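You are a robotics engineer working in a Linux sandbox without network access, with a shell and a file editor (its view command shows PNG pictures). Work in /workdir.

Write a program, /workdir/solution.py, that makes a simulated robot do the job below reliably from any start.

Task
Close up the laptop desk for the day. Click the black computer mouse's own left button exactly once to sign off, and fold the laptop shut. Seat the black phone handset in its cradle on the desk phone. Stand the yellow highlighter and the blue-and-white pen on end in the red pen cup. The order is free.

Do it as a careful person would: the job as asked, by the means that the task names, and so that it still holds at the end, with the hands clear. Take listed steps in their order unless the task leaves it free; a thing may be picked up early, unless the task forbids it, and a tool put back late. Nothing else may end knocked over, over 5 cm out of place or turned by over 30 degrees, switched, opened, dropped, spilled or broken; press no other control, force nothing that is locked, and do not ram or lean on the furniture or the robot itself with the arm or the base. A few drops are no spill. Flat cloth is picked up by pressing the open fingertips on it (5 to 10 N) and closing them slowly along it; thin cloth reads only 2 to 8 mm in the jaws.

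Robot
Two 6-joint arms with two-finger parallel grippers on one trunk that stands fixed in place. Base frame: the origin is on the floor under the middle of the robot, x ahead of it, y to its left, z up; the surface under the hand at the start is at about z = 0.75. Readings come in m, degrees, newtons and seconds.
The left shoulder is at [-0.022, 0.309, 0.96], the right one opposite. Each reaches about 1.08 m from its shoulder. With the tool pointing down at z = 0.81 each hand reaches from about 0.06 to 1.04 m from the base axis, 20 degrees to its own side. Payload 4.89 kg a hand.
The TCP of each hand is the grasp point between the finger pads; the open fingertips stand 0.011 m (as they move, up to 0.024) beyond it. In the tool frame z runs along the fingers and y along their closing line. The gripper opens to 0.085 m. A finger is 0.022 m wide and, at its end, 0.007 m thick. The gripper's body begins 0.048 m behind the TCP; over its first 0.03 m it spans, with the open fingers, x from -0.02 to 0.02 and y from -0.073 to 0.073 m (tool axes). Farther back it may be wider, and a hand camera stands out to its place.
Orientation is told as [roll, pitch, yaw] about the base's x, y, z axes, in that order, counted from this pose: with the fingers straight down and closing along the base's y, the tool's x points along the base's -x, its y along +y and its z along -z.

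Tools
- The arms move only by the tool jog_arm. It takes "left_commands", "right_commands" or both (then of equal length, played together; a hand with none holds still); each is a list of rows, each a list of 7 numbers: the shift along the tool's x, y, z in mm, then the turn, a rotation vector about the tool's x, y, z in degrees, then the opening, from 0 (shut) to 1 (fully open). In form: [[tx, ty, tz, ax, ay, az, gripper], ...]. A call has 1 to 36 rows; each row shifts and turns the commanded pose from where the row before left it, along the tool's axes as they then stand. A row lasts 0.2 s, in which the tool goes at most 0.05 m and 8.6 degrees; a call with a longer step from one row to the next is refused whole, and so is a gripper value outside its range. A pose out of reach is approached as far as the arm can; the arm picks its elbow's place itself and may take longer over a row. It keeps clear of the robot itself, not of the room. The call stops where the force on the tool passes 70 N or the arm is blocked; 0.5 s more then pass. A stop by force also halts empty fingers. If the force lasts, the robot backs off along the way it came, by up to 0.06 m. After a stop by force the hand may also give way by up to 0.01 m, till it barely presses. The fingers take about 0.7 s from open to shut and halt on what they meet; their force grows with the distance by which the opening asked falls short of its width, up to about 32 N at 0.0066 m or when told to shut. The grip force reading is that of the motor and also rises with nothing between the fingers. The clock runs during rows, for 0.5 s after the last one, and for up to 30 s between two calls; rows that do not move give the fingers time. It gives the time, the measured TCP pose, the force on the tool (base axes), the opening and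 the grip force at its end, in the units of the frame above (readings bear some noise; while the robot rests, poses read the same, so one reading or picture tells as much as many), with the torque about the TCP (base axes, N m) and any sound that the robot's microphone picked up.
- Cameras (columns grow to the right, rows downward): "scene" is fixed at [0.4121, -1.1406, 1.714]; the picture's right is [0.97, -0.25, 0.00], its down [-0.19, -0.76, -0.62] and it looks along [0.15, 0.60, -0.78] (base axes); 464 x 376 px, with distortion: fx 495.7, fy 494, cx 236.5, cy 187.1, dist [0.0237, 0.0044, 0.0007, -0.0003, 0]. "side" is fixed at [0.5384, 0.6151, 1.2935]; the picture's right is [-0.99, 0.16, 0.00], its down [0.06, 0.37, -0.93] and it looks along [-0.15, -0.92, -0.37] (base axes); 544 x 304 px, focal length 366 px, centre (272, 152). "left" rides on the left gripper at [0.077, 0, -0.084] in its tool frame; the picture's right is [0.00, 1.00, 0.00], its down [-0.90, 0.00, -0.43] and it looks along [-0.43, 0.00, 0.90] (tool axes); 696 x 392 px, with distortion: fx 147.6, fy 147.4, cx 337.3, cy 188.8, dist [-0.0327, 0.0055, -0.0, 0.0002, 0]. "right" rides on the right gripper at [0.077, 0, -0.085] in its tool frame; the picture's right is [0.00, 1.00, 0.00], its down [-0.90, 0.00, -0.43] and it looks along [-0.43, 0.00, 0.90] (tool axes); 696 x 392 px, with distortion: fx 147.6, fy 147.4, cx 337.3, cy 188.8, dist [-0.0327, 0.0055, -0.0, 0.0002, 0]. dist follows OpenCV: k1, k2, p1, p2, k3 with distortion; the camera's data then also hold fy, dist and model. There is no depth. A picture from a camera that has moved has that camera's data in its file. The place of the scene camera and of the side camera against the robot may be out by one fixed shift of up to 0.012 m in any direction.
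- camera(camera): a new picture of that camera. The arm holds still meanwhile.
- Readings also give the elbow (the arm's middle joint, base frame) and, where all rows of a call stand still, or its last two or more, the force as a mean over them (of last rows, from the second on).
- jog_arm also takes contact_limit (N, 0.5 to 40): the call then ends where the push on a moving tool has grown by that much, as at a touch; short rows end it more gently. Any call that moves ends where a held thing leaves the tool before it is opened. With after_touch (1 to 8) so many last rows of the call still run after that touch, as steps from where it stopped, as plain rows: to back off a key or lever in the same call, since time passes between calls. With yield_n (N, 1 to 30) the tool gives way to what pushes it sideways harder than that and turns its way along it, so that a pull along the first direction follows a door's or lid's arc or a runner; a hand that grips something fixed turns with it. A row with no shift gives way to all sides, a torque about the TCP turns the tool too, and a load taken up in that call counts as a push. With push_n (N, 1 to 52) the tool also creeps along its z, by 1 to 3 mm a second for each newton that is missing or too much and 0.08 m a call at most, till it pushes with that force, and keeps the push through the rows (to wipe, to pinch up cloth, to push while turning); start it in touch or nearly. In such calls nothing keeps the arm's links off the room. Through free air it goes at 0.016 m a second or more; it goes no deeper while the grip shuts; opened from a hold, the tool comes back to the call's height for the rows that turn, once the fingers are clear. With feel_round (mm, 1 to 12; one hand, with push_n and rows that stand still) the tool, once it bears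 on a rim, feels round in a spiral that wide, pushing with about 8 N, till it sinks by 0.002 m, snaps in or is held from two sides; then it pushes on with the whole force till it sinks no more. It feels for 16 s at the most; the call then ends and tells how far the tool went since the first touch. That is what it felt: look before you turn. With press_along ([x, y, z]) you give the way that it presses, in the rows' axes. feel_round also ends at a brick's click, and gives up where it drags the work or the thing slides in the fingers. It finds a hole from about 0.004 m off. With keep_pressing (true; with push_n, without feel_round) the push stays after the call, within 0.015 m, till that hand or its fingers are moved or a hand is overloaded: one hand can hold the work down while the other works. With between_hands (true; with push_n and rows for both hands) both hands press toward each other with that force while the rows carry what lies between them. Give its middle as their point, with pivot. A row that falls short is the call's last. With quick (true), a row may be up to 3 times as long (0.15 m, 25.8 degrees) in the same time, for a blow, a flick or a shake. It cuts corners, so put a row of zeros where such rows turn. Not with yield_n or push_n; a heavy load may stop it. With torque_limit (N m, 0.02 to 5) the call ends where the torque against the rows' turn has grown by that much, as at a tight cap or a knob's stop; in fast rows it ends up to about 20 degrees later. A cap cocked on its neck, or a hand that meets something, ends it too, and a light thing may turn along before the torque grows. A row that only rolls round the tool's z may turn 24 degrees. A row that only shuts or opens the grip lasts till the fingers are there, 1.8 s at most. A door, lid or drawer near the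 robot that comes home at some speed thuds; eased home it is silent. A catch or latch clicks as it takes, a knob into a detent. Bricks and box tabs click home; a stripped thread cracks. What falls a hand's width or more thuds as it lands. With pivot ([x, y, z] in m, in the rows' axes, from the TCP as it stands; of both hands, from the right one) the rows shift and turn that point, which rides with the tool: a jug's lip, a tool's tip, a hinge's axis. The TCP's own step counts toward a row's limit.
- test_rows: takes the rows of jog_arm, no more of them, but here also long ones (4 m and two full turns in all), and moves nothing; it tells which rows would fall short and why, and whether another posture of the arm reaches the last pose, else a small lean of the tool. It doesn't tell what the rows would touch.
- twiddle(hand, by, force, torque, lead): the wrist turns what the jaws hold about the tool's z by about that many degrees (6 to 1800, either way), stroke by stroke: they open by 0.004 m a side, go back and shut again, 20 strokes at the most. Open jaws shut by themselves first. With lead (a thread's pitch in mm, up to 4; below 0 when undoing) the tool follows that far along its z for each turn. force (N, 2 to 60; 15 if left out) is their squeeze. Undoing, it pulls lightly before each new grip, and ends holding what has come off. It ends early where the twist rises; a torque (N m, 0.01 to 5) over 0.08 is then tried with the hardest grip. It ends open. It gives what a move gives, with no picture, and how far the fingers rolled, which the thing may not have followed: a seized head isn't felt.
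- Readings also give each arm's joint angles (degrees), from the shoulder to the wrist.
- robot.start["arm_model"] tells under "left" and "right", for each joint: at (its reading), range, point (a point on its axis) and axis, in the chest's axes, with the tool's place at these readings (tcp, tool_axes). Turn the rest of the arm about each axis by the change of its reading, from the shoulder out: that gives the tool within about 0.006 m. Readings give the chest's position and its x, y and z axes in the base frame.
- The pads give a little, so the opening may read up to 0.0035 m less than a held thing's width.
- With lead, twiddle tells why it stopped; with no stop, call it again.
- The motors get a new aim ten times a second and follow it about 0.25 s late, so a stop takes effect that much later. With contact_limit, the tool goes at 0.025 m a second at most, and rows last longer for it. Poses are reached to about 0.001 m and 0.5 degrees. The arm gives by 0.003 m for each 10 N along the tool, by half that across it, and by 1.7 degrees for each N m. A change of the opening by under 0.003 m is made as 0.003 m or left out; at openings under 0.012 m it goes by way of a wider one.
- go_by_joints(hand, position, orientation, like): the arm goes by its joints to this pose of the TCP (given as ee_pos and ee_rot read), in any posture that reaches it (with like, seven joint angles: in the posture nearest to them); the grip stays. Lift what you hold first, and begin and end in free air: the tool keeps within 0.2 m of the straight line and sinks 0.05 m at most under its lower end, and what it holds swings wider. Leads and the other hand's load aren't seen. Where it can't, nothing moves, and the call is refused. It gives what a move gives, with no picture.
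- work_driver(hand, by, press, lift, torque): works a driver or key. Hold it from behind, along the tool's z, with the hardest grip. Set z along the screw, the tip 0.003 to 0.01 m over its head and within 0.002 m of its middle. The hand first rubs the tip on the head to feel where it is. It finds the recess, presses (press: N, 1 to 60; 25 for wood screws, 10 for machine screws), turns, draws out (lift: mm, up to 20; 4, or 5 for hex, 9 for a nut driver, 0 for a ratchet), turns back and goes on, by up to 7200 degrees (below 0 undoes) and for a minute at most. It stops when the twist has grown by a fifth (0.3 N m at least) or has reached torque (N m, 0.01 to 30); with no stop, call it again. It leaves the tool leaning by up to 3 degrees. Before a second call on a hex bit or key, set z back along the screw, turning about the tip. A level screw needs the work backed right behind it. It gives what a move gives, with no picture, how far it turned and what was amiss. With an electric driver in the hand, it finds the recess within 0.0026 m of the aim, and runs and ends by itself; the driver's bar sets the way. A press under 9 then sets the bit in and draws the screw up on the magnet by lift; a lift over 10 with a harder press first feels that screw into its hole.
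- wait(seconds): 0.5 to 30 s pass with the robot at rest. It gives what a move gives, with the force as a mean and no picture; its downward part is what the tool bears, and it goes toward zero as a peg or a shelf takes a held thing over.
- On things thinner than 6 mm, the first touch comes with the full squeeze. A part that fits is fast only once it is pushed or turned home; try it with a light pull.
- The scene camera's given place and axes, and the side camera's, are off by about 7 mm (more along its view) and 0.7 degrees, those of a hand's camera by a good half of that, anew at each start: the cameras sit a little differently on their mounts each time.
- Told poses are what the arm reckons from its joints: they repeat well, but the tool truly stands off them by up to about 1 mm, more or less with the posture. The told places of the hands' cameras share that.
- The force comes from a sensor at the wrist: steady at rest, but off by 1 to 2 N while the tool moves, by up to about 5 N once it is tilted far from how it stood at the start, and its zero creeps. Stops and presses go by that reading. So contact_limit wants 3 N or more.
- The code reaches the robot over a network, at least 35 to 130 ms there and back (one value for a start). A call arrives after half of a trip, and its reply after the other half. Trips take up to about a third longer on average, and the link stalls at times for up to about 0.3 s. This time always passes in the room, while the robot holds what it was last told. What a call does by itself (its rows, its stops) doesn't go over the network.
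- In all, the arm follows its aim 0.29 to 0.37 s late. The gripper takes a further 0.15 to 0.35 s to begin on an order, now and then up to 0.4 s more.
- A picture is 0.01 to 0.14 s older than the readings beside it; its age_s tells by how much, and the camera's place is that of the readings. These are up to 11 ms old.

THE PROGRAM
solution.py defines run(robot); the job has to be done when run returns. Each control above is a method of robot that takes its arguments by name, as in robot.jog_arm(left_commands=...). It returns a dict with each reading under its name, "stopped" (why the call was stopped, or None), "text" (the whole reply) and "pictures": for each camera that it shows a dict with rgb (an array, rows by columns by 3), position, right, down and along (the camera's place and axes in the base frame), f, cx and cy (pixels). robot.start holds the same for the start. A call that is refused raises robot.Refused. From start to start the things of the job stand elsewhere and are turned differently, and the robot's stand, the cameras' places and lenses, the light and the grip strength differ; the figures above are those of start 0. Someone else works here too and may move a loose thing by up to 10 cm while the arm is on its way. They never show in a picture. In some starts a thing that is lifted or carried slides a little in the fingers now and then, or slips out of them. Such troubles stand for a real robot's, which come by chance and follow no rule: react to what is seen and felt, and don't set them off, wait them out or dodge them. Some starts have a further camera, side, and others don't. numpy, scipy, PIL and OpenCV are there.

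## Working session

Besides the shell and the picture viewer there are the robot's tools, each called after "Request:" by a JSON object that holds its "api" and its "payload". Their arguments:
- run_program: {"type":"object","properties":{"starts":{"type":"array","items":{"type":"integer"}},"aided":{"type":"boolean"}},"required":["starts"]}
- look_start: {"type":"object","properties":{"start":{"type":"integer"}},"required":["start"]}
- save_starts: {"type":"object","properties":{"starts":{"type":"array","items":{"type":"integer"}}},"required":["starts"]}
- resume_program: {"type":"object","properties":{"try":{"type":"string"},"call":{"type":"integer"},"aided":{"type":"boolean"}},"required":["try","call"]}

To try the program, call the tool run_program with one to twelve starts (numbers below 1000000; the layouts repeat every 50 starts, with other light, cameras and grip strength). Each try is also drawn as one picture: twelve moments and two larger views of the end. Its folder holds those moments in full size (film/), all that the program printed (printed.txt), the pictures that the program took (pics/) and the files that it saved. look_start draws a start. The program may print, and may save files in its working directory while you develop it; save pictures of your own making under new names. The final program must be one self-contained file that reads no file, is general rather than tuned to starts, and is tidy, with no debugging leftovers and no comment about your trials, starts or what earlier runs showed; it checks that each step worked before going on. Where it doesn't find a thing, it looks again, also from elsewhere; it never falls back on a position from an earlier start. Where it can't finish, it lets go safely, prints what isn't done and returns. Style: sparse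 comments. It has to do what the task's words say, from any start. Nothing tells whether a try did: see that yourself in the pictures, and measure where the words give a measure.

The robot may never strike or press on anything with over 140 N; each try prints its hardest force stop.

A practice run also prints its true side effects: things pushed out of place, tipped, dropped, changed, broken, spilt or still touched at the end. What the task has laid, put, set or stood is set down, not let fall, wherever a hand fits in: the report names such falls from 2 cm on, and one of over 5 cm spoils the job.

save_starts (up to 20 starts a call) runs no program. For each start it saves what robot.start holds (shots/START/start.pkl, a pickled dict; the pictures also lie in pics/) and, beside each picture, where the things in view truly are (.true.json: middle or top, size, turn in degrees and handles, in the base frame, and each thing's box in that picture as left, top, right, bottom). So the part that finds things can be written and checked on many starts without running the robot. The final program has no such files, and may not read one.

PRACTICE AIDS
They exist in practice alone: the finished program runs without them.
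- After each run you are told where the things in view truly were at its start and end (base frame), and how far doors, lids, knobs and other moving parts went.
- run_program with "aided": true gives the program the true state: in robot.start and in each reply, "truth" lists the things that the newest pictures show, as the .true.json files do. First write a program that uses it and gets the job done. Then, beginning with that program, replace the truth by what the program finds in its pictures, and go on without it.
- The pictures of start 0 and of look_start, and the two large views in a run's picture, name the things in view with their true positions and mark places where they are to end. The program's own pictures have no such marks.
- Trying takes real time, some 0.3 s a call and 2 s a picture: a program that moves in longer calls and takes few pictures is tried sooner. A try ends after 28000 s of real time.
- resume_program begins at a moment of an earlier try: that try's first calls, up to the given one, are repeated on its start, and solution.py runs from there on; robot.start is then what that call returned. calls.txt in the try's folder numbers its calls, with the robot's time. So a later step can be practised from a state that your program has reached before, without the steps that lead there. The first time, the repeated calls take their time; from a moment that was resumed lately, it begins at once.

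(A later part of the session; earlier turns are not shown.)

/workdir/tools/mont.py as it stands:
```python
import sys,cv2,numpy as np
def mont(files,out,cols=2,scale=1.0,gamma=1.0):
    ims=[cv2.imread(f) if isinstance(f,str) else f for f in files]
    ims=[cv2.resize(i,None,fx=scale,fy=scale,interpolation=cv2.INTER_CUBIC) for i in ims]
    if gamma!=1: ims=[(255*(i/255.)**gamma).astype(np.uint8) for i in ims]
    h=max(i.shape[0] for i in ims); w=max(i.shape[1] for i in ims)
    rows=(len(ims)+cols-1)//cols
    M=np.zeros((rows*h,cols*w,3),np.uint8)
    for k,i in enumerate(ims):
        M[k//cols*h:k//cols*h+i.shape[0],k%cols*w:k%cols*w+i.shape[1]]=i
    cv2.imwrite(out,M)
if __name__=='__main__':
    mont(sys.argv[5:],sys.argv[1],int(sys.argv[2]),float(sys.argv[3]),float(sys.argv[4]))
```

View /workdir/v/a.png

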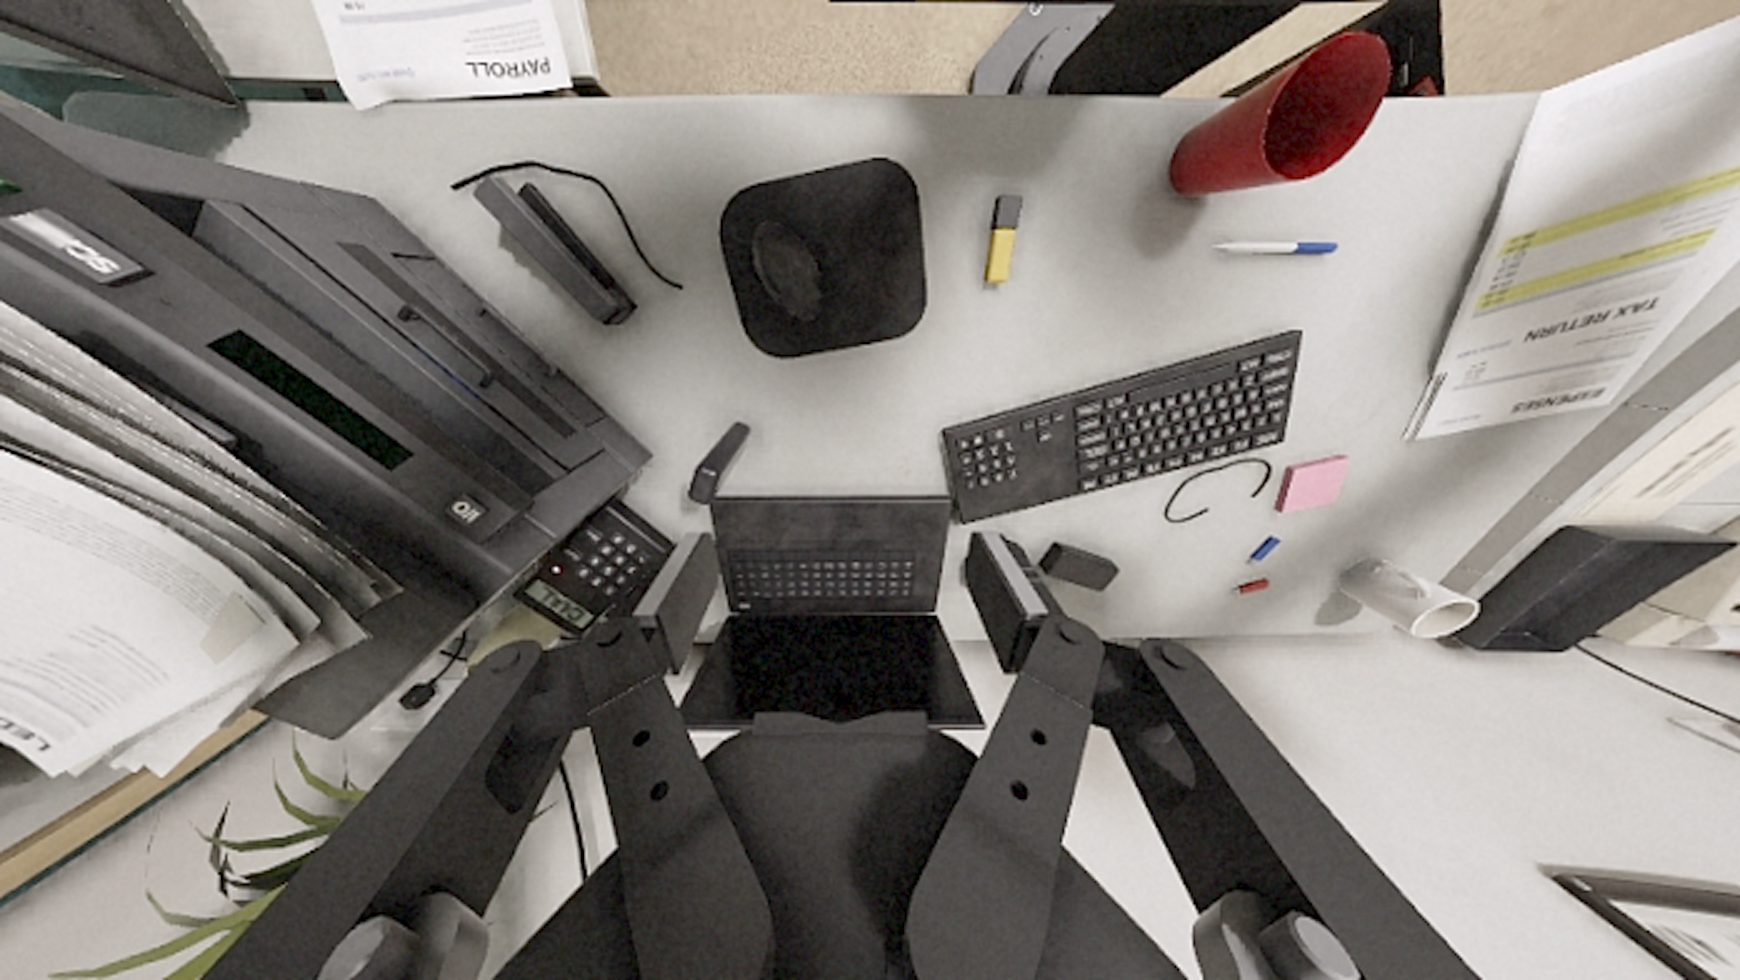

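View /workdir/v/b.png

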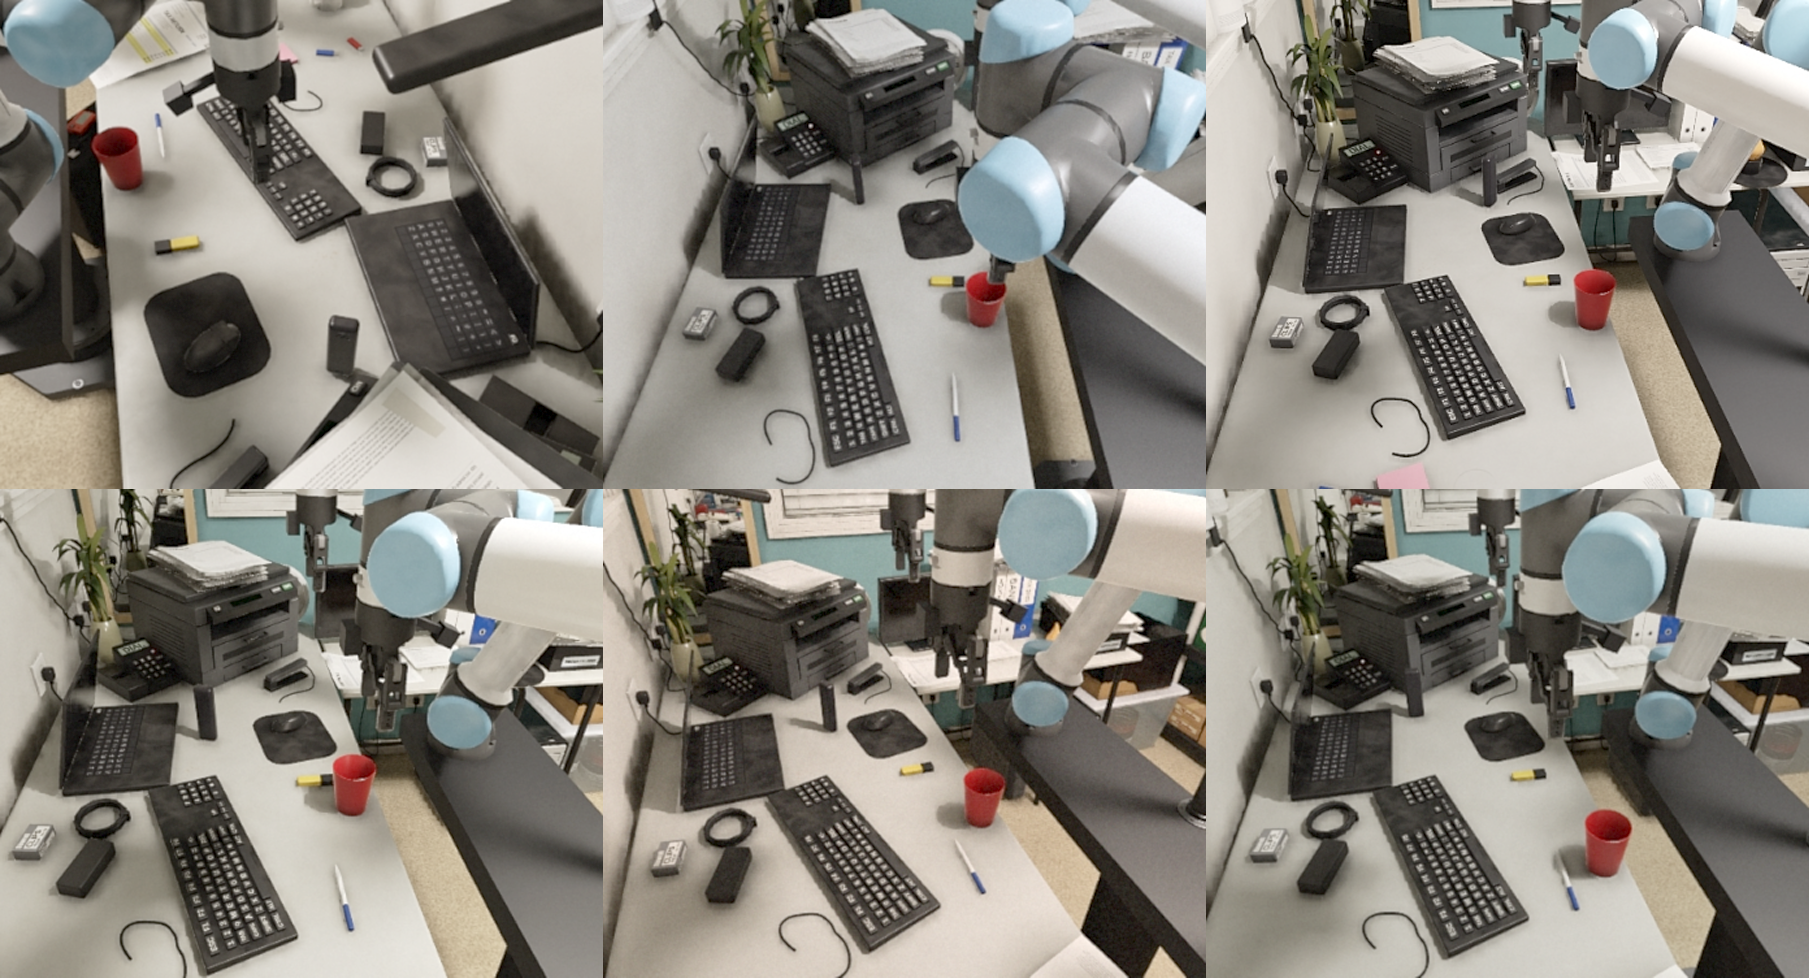

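View /workdir/v/c.png

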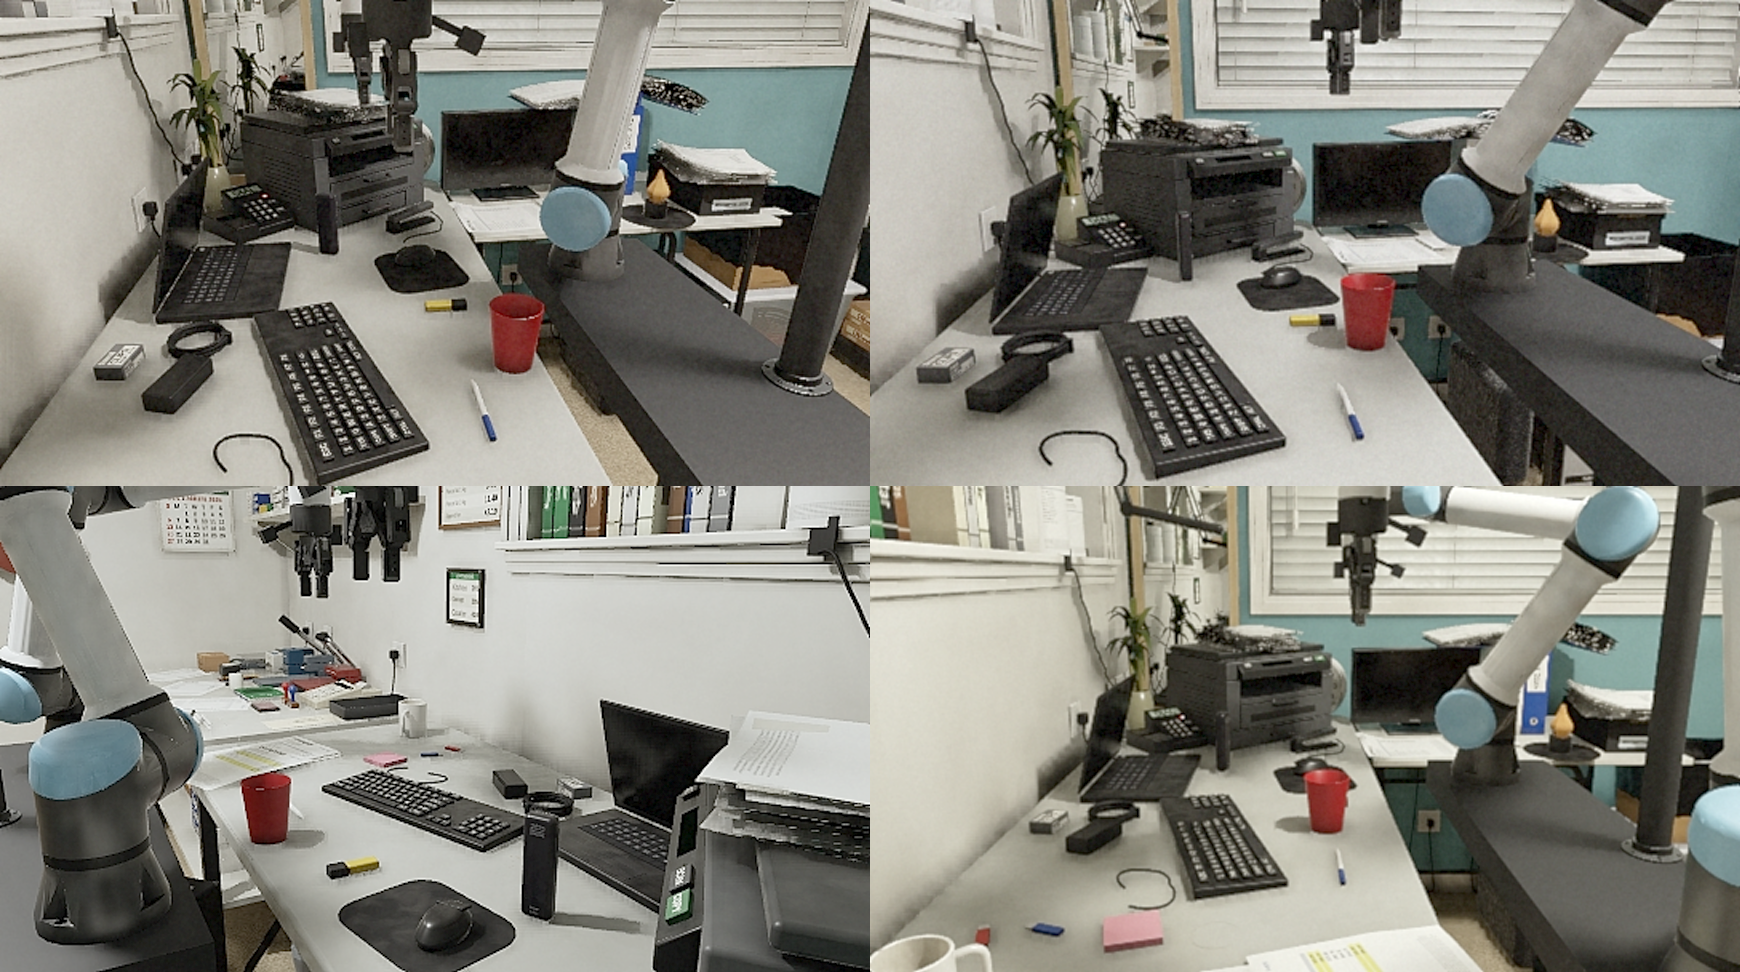

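```bash
cd /workdir; mkdir -p exp; cat > exp/lib.py <<'E'
import numpy as np, cv2, pickle
from scipy.spatial.transform import Rotation as Rot
R0=np.diag([-1.,1.,-1.])
def rot_of(rpy): return Rot.from_euler('xyz',rpy,degrees=True).as_matrix()@R0
def rpy_of(R): return Rot.from_matrix(R@R0).as_euler('xyz',degrees=True)
def tool(heading,tilt=0,roll=0):
    return (Rot.from_euler('z',heading,degrees=True)*Rot.from_euler('y',-tilt,degrees=True)).as_matrix()@R0@Rot.from_euler('z',roll,degrees=True).as_matrix()
class Arm:
    def __init__(s,robot,hand):
        s.r=robot; s.h=hand; s.last=robot.start; s.g=min(1,robot.start[hand+'_width']/0.085); s.log=[]
    def pose(s): return np.array(s.last[s.h+'_ee_pos']),rot_of(s.last[s.h+'_ee_rot'])
    def rows(s,p,R,p1,R1,step=0.04,turn=8,g=None):
        rv=Rot.from_matrix(R.T@R1).as_rotvec(degrees=True)
        n=max(1,int(np.ceil(max(np.linalg.norm(p1-p)/step,np.linalg.norm(rv)/turn))))
        out=[];Rc=R
        for i in range(n):
            out.append([*(Rc.T@(p1-p)/n*1000),*(rv/n),s.g if g is None else g])
            Rc=Rc@Rot.from_rotvec(rv/n,degrees=True).as_matrix()
        return [[float(x) for x in r] for r in out]
    def jog(s,rows,**k):
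        for i in range(0,len(rows),36):
            s.last=s.r.jog_arm(**{s.h+'_commands':rows[i:i+36]},**k)
            if s.last['stopped']: break
        return s.last
    def go(s,p1,R1=None,g=None,step=0.04,turn=8,**k):
        p,R=s.pose()
        if R1 is None: R1=R
        if g is not None: s.g=g
        p1=np.array(p1,float)
        s.jog(s.rows(p,R,p1,R1,step,turn),**k)
        p,R=s.pose()
        print('go',s.h,p1.round(4),'err',((p-p1)*1000).round(1),Rot.from_matrix(R.T@R1).as_rotvec(degrees=True).round(1),'F',s.last[s.h+'_ft_force'],'w',s.last[s.h+'_width'],'q',s.last[s.h+'_joint angles'],'t',s.last['time'],s.last['stopped'])
        return s.last
    def grip(s,g):
        s.g=g; s.jog([[0,0,0,0,0,0,g]]); print('grip',s.last[s.h+'_width'],s.last[s.h+'_finger_force'],s.last[s.h+'_ft_force']); return s.last
    def shot(s,name,cam=None):
        r=s.r.camera(camera=cam or s.h); pic=dict(r['pictures'][cam or s.h]); pic['pose']=s.pose(); pic['width']=s.last[s.h+'_width']; pic['truth']=r.get('truth')
        pickle.dump(pic,open(name+'.pkl','wb')); return r
E
cat > exp/e1.py <<'E'
def run(robot):
    a=Arm(robot,'right')
    r=a.go([0.45,-0.58,0.95],tool(0)); print(r['text']); print(r.keys(), r['pictures'].keys())
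    r=a.shot('m0'); print(r['text']); print(r.keys())
    a.go([0.42,-0.59,0.85],tool(30)); a.shot('m1')
    a.go([0.41,-0.59,0.825],tool(30),g=0); a.shot('m2')
    a.go([0.41,-0.59,0.85],tool(30),g=1)
    a.go([0.42,-0.56,0.87],tool(-60,0)); a.shot('m3')
    a.go([0.53,-0.60,0.95],tool(-50,30)); a.shot('h0')
    a.go([0.66,-0.66,0.98],tool(-50,30)); a.shot('p0')
    a.go([0.76,-0.76,0.98],tool(-50,30)); a.shot('p1')
    a.go([0.81,-0.82,0.93],tool(-50,30)); a.shot('p2'); a.shot('p2s','side'); a.shot('p2c','scene')
    a.go([0.83,-0.84,0.92],tool(-50,10)); a.shot('p3')
    a.go([0.76,-0.76,0.98],tool(-50,30))
    a.go([0.66,-0.60,1.0],tool(0,30)); a.shot('l0')
E
cat exp/lib.py exp/e1.py > solution.py
```

```text
(no output)
```

Request:
{"api": "run_program", "payload": {"starts": [0], "aided": true}}

```text
start 0: the program ran to its end; ended at 21 s after 24 calls; force stops 0; side effects: none; picture: runs/003_start0/film.png
truly, at the start (base frame, m): computer mouse left key middle [0.407, -0.578, 0.784], slid to -0.0 (shut 0.0, open 0.002); phone handset middle [0.585, -0.681, 0.825], turned -25.0 degrees; phone cradle top [0.839, -0.854, 0.762], turned -140.0 degrees; laptop lid middle [0.866, -0.56, 0.879], turned to 75.0 degrees (shut 0.0, open 125.0); highlighter middle [0.363, -0.369, 0.758], turned 178.0 degrees; pen cup middle [0.282, -0.17, 0.803], turned 121.0 degrees; pen middle [0.36, -0.06, 0.755], turned 180.0 degrees; laser copier power key middle [0.556, -0.825, 0.988], slid to -0.0 (shut 0.0, open 0.003); task lamp head middle [0.712, -0.675, 1.356], turned to -0.0 degrees (shut -30.0, open 40.0); computer mouse right key middle [0.418, -0.597, 0.784], slid to -0.0 (shut 0.0, open 0.002); computer mouse middle [0.39, -0.6,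 0.771], turned -60.0 degrees; keyboard alt key middle [0.486, -0.044, 0.767], slid to -0.0 (shut 0.0, open 0.003); keyboard z key middle [0.505, -0.037, 0.768], slid to -0.0 (shut 0.0, open 0.003); keyboard x key middle [0.511, -0.055, 0.768], slid to -0.0 (shut 0.0, open 0.003); keyboard ctrl key middle [0.476, -0.012, 0.767], slid to -0.0 (shut 0.0, open 0.003); keyboard c key middle [0.517, -0.073, 0.768], slid to -0.0 (shut 0.0, open 0.003)
truly, at the end (base frame, m): computer mouse left key middle [0.407, -0.578, 0.784], slid to -0.0 (shut 0.0, open 0.002); phone handset middle [0.585, -0.681, 0.825], turned -25.0 degrees; phone cradle top [0.839, -0.854, 0.762], turned -140.0 degrees; laptop lid middle [0.865, -0.559, 0.879], turned to 75.1 degrees (shut 0.0, open 125.0); highlighter middle [0.363, -0.369, 0.758], turned 178.0 degrees; pen cup middle [0.282, -0.17, 0.803], turned 121.0 degrees; pen middle [0.36, -0.06, 0.755], turned 180.0 degrees; laser copier power key middle [0.556, -0.825, 0.988], slid to -0.0 (shut 0.0, open 0.003); laptop middle [0.784, -0.559, 0.759], turned -90.0 degrees; computer mouse right key middle [0.418, -0.597, 0.784], slid to -0.0 (shut 0.0, open 0.002); keyboard pad minus key middle [0.61, -0.378, 0.768], slid to -0.0 (shut 0.0, open 0.003); keyboard pad plus key middle [0.59, -0.384, 0.767], slid to -0.0 (shut 0.0, open 0.003); keyboard pad star key middle [0.629, -0.372, 0.769], slid to -0.0 (shut 0.0, open 0.003); keyboard pad slash key middle [0.649, -0.366, 0.77], slid to -0.0 (shut 0.0, open 0.003); desk phone star key middle [0.758, -0.836, 0.789], slid to -0.0 (shut 0.0, open 0.003); laptop power key middle [0.873, -0.704, 0.768], slid to -0.0 (shut 0.0, open 0.002)
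truly, parts that move: computer mouse left key slides from 0 (shut) to 2 (open) mm: -0 at the start, -0 to -0 on the way, -0 at the end; laptop lid turns from 0 (shut) to 125 (open) degrees: 75 at the start, 75 to 75.3 on the way, 75.1 at the end; laser copier power key slides from 0 (shut) to 3 (open) mm: -0 at the start, -0 to -0 on the way, -0 at the end; task lamp head turns from -30 (shut) to 40 (open) degrees: -0 at the start, -0 to -0 on the way, -0 at the end; computer mouse right key slides from 0 (shut) to 2 (open) mm: -0 at the start, -0 to -0 on the way, -0 at the end; keyboard alt key slides from 0 (shut) to 3 (open) mm: -0 at the start, -0 to -0 on the way, -0 at the end; keyboard z key slides from 0 (shut) to 3 (open) mm: -0 at the start, -0 to -0 on the way, -0 at the end; keyboard x key slides from 0 (shut) to 3 (open) mm: -0 at the start, -0 to -0 on the way, -0 at the end
width: 0.0851
right_finger_force: 0.1
right_joint angles: [-40.8, -5.8, 0.0, 125.0, 119.3, 89.9, -40.8]
right_elbow: [0.032, -0.3862, 1.383]
right joints allow a turn about the tool's z of: [210.0, -130.0]
chest position: [0.0, -0.0001, 0.9602]
chest axes: [[1.0, 0.0, 0.0], [0.0, 1.0, 0.0], [0.0, 0.0, 1.0]]
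dict_keys(['stopped', 'text', 'time', 'left_ee_pos', 'left_ee_rot', 'left_ft_force', 'left_torque', 'left_width', 'left_finger_force', 'left_joint angles', 'left_elbow', 'right_ee_pos', 'right_ee_rot', 'right_ft_force', 'right_torque', 'right_width', 'right_finger_force', 'right_joint angles', 'right_elbow', "right joints allow a turn about the tool's z of", 'chest position', 'chest axes', 'truth', 'pictures']) dict_keys([])
taken
dict_keys(['stopped', 'text', 'taken', 'truth', 'pictures'])
go right [ 0.42 -0.59  0.85] err [-0.5  0.4 -0.1] [ 0.1 -0.2  0.1] F [-0.1, -0.1, -0.1] w 0.0851 q [-44.9, 1.9, 0.0, 136.4, 138.1, 90.2, -75.0] t 3.4 None
go right [ 0.41  -0.59   0.825] err [ 0.1 -0.6  0.9] [0.2 0.2 0.2] F [-0.3, 0.1, 0.1] w 0.0 q [-46.2, 4.5, 0.0, 139.1, 143.5, 89.8, -76.4] t 5.1 None
go right [ 0.41 -0.59  0.85] err [-0.3  0.4  0.1] [-0.3 -0.2 -0.3] F [0.0, 0.0, -0.4] w 0.0851 q [-45.9, 0.6, 0.0, 137.9, 138.7, 90.2, -75.6] t 6.7 None
go right [ 0.42 -0.56  0.87] err [ 0.6  0.2 -0.3] [-0.2  0.   0.1] F [-0.1, -0.4, -0.1] w 0.0851 q [-41.3, -2.5, 0.0, 136.6, 134.0, 90.2, 18.5] t 9.9 None
go right [ 0.53 -0.6   0.95] err [ 0.  -0.4  0.5] [ 0.1  0.  -0.2] F [-1.7, -0.1, -1.9] w 0.0851 q [-32.1, 1.3, 0.0, 132.8, 163.0, 98.7, 15.8] t 11.4 None
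go right [ 0.66 -0.66  0.98] err [ 0.   0.1 -0.5] [ 0.1 -0.3  0.2] F [-1.8, 0.3, -1.2] w 0.0851 q [-30.1, 16.1, 0.0, 109.1, 153.5, 99.6, 17.3] t 13.0 None
go right [ 0.76 -0.76  0.98] err [-0.3 -0.3  0.7] [-0.1  0.   0.1] F [-1.6, -0.2, -1.5] w 0.0851 q [-33.2, 31.3, 0.0, 86.2, 146.4, 98.4, 14.5] t 14.6 None
go right [ 0.81 -0.82  0.93] err [0.5 0.1 0. ] [ 0.1  0.1 -0.1] F [-1.9, -0.3, -1.8] w 0.0851 q [-35.0, 43.2, 0.0, 74.0, 146.5, 97.3, 13.1] t 16.0 None
go right [ 0.83 -0.84  0.92] err [-0.1 -0.2 -0.2] [-0.   0.3 -0.1] F [-0.8, 0.0, -0.2] w 0.0851 q [-36.7, 53.7, 0.0, 46.8, 110.5, 92.4, 13.1] t 17.4 None
go right [ 0.76 -0.76  0.98] err [-0.6  0.   0.6] [ 0.2 -0.2 -0.2] F [-1.9, 0.1, -1.9] w 0.0851 q [-33.3, 31.2, 0.0, 86.3, 146.3, 98.0, 14.7] t 19.0 None
go right [ 0.66 -0.6   1.  ] err [ 0.2 -0.3 -0.5] [-0.  -0.2 -0.1] F [-1.9, -0.2, -2.0] w 0.0851 q [-35.7, 10.0, 0.0, 112.6, 147.6, 73.2, -31.8] t 21.1 None
```

```bash
cd /workdir; ls runs/003_start0 runs/003_start0/pics | head -70; cat runs/003_start0/calls.txt | cut -c1-150; head -30 runs/003_start0/printed.txt
```

```text
runs/003_start0:
calls.txt
film
film.png
h0.pkl
l0.pkl
m0.pkl
m1.pkl
m2.pkl
m3.pkl
p0.pkl
p1.pkl
p2.pkl
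p2c.pkl
p2s.pkl
p3.pkl
pics
printed.txt
solution.py

runs/003_start0/pics:
000_left.json
000_left.png
000_right.json
000_right.png
000_scene.json
000_scene.png
000_side.json
000_side.png
002_right.json
002_right.png
004_right.json
004_right.png
007_right.json
007_right.png
010_right.json
010_right.png
013_right.json
013_right.png
015_right.json
015_right.png
017_right.json
017_right.png
019_right.json
019_right.png
020_side.json
020_side.png
021_scene.json
021_scene.png
023_right.json
023_right.png
027_right.json
027_right.png
1 1.7 s jog_arm
2 1.8 s camera
3 3.4 s jog_arm
4 3.5 s camera
5 5.1 s jog_arm
6 5.1 s camera
7 6.7 s jog_arm
8 9.9 s jog_arm
9 9.9 s camera
10 11.4 s jog_arm
11 11.5 s camera
12 13.0 s jog_arm
13 13.1 s camera
14 14.6 s jog_arm
15 14.6 s camera
16 16.0 s jog_arm
17 16.0 s camera
18 16.0 s camera
19 16.1 s camera
20 17.4 s jog_arm
21 17.5 s camera
22 19.0 s jog_arm
23 21.1 s jog_arm
24 21.1 s camera
go right [ 0.45 -0.58  0.95] err [ 0.2  0.4 -0.1] [-0.   0.2 -0.1] F [-0.2, -0.4, 0.2] w 0.0851 q [-40.8, -5.8, 0.0, 125.0, 119.3, 89.9, -40.8] t 1.7 None
time: 1.7
left_ee_pos: [0.4717, -0.0516, 1.1569]
left_ee_rot: [0.0, 0.0, 0.0]
left_ft_force: [0.3, -0.2, 0.1]
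left_torque: [0.03, 0.05, -0.01]
left_width: 0.0851
left_finger_force: 0.1
left_joint angles: [36.5, 16.5, 0.0, 68.9, 85.4, 90.0, 36.5]
left_elbow: [0.153, 0.3429, 1.3669]
right_ee_pos: [0.4502, -0.5796, 0.9499]
right_ee_rot: [0.0, -0.2, -0.1]
right_ft_force: [-0.2, -0.4, 0.2]
right_torque: [0.06, -0.02, 0.02]
right_width: 0.0851
right_finger_force: 0.1
right_joint angles: [-40.8, -5.8, 0.0, 125.0, 119.3, 89.9, -40.8]
right_elbow: [0.032, -0.3862, 1.383]
right joints allow a turn about the tool's z of: [210.0, -130.0]
chest position: [0.0, -0.0001, 0.9602]
chest axes: [[1.0, 0.0, 0.0], [0.0, 1.0, 0.0], [0.0, 0.0, 1.0]]
dict_keys(['stopped', 'text', 'time', 'left_ee_pos', 'left_ee_rot', 'left_ft_force', 'left_torque', 'left_width', 'left_finger_force', 'left_joint angles', 'left_elbow', 'right_ee_pos', 'right_ee_rot', 'right_ft_force', 'right_torque', 'right_width', 'right_finger_force', 'right_joint angles', 'right_elbow', "right joints allow a turn about the tool's z of", 'chest position', 'chest axes', 'truth', 'pictures']) dict_keys([])
taken
dict_keys(['stopped', 'text', 'taken', 'truth', 'pictures'])
go right [ 0.42 -0.59  0.85] err [-0.5  0.4 -0.1] [ 0.1 -0.2  0.1] F [-0.1, -0.1, -0.1] w 0.0851 q [-44.9, 1.9, 0.0, 136.4, 138.1, 90.2, -75.0] t 3.4 None
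go right [ 0.41  -0.59   0.825] err [ 0.1 -0.6  0.9] [0.2 0.2 0.2] F [-0.3, 0.1, 0.1] w 0.0 q [-46.2, 4.5, 0.0, 139.1, 143.5, 89.8, -76.4] t 5.1 None
go right [ 0.41 -0.59  0.85] err [-0.3  0.4  0.1] [-0.3 -0.2 -0.3] F [0.0, 0.0, -0.4] w 0.0851 q [-45.9, 0.6, 0.0, 137.9, 138.7, 90.2, -75.6] t 6.7 None
go right [ 0.42 -0.56  0.87] err [ 0.6  0.2 -0.3] [-0.2  0.   0.1] F [-0.1, -0.4, -0.1] w 0.0851 q [-41.3, -2.5, 0.0, 136.6, 134.0, 90.2, 18.5] t 9.9 None
go right [ 0.53 -0.6   0.95] err [ 0.  -0.4  0.5] [ 0.1  0.  -0.2] F [-1.7, -0.1, -1.9] w 0.0851 q [-32.1, 1.3, 0.0, 132.8, 163.0, 98.7, 15.8] t 11.4 None
go right [ 0.66 -0.66  0.98] err [ 0.   0.1 -0.5] [ 0.1 -0.3  0.2] F [-1.8, 0.3, -1.2] w 0.0851 q [-30.1, 16.1, 0.0, 109.1, 153.5, 99.6, 17.3] t 13.0 None
```

View /workdir/runs/003_start0/film.png

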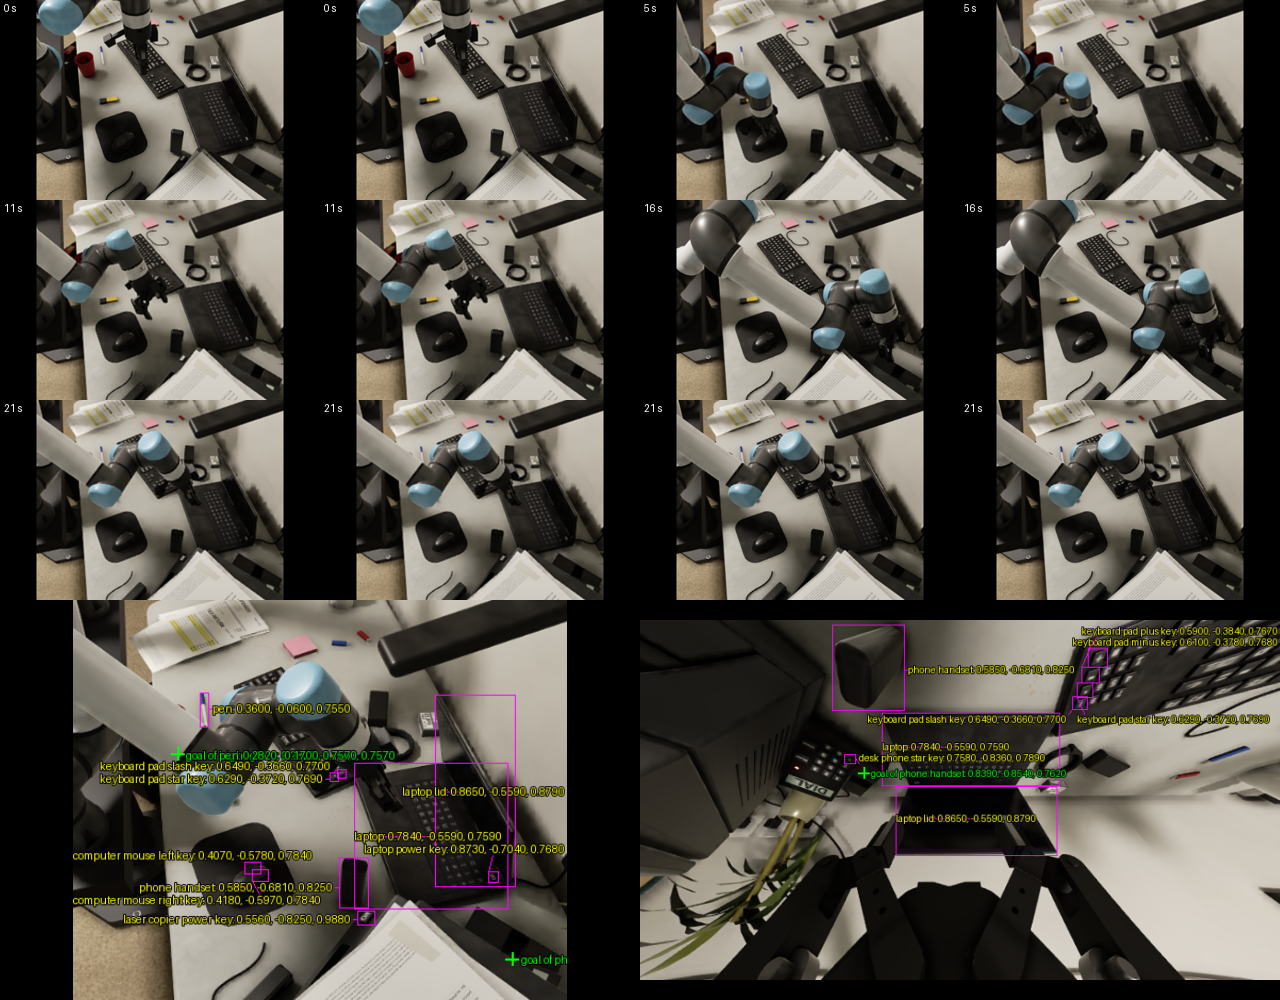

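```bash
cd /workdir; P=runs/003_start0/pics; python3 tools/mont.py v/a.png 2 1.4 0.5 $P/{002,004,007,010}_right.png;  python3 tools/mont.py v/b.png 2 1.4 0.5 $P/{013,017,019,023}_right.png
```

```text
(no output)
```

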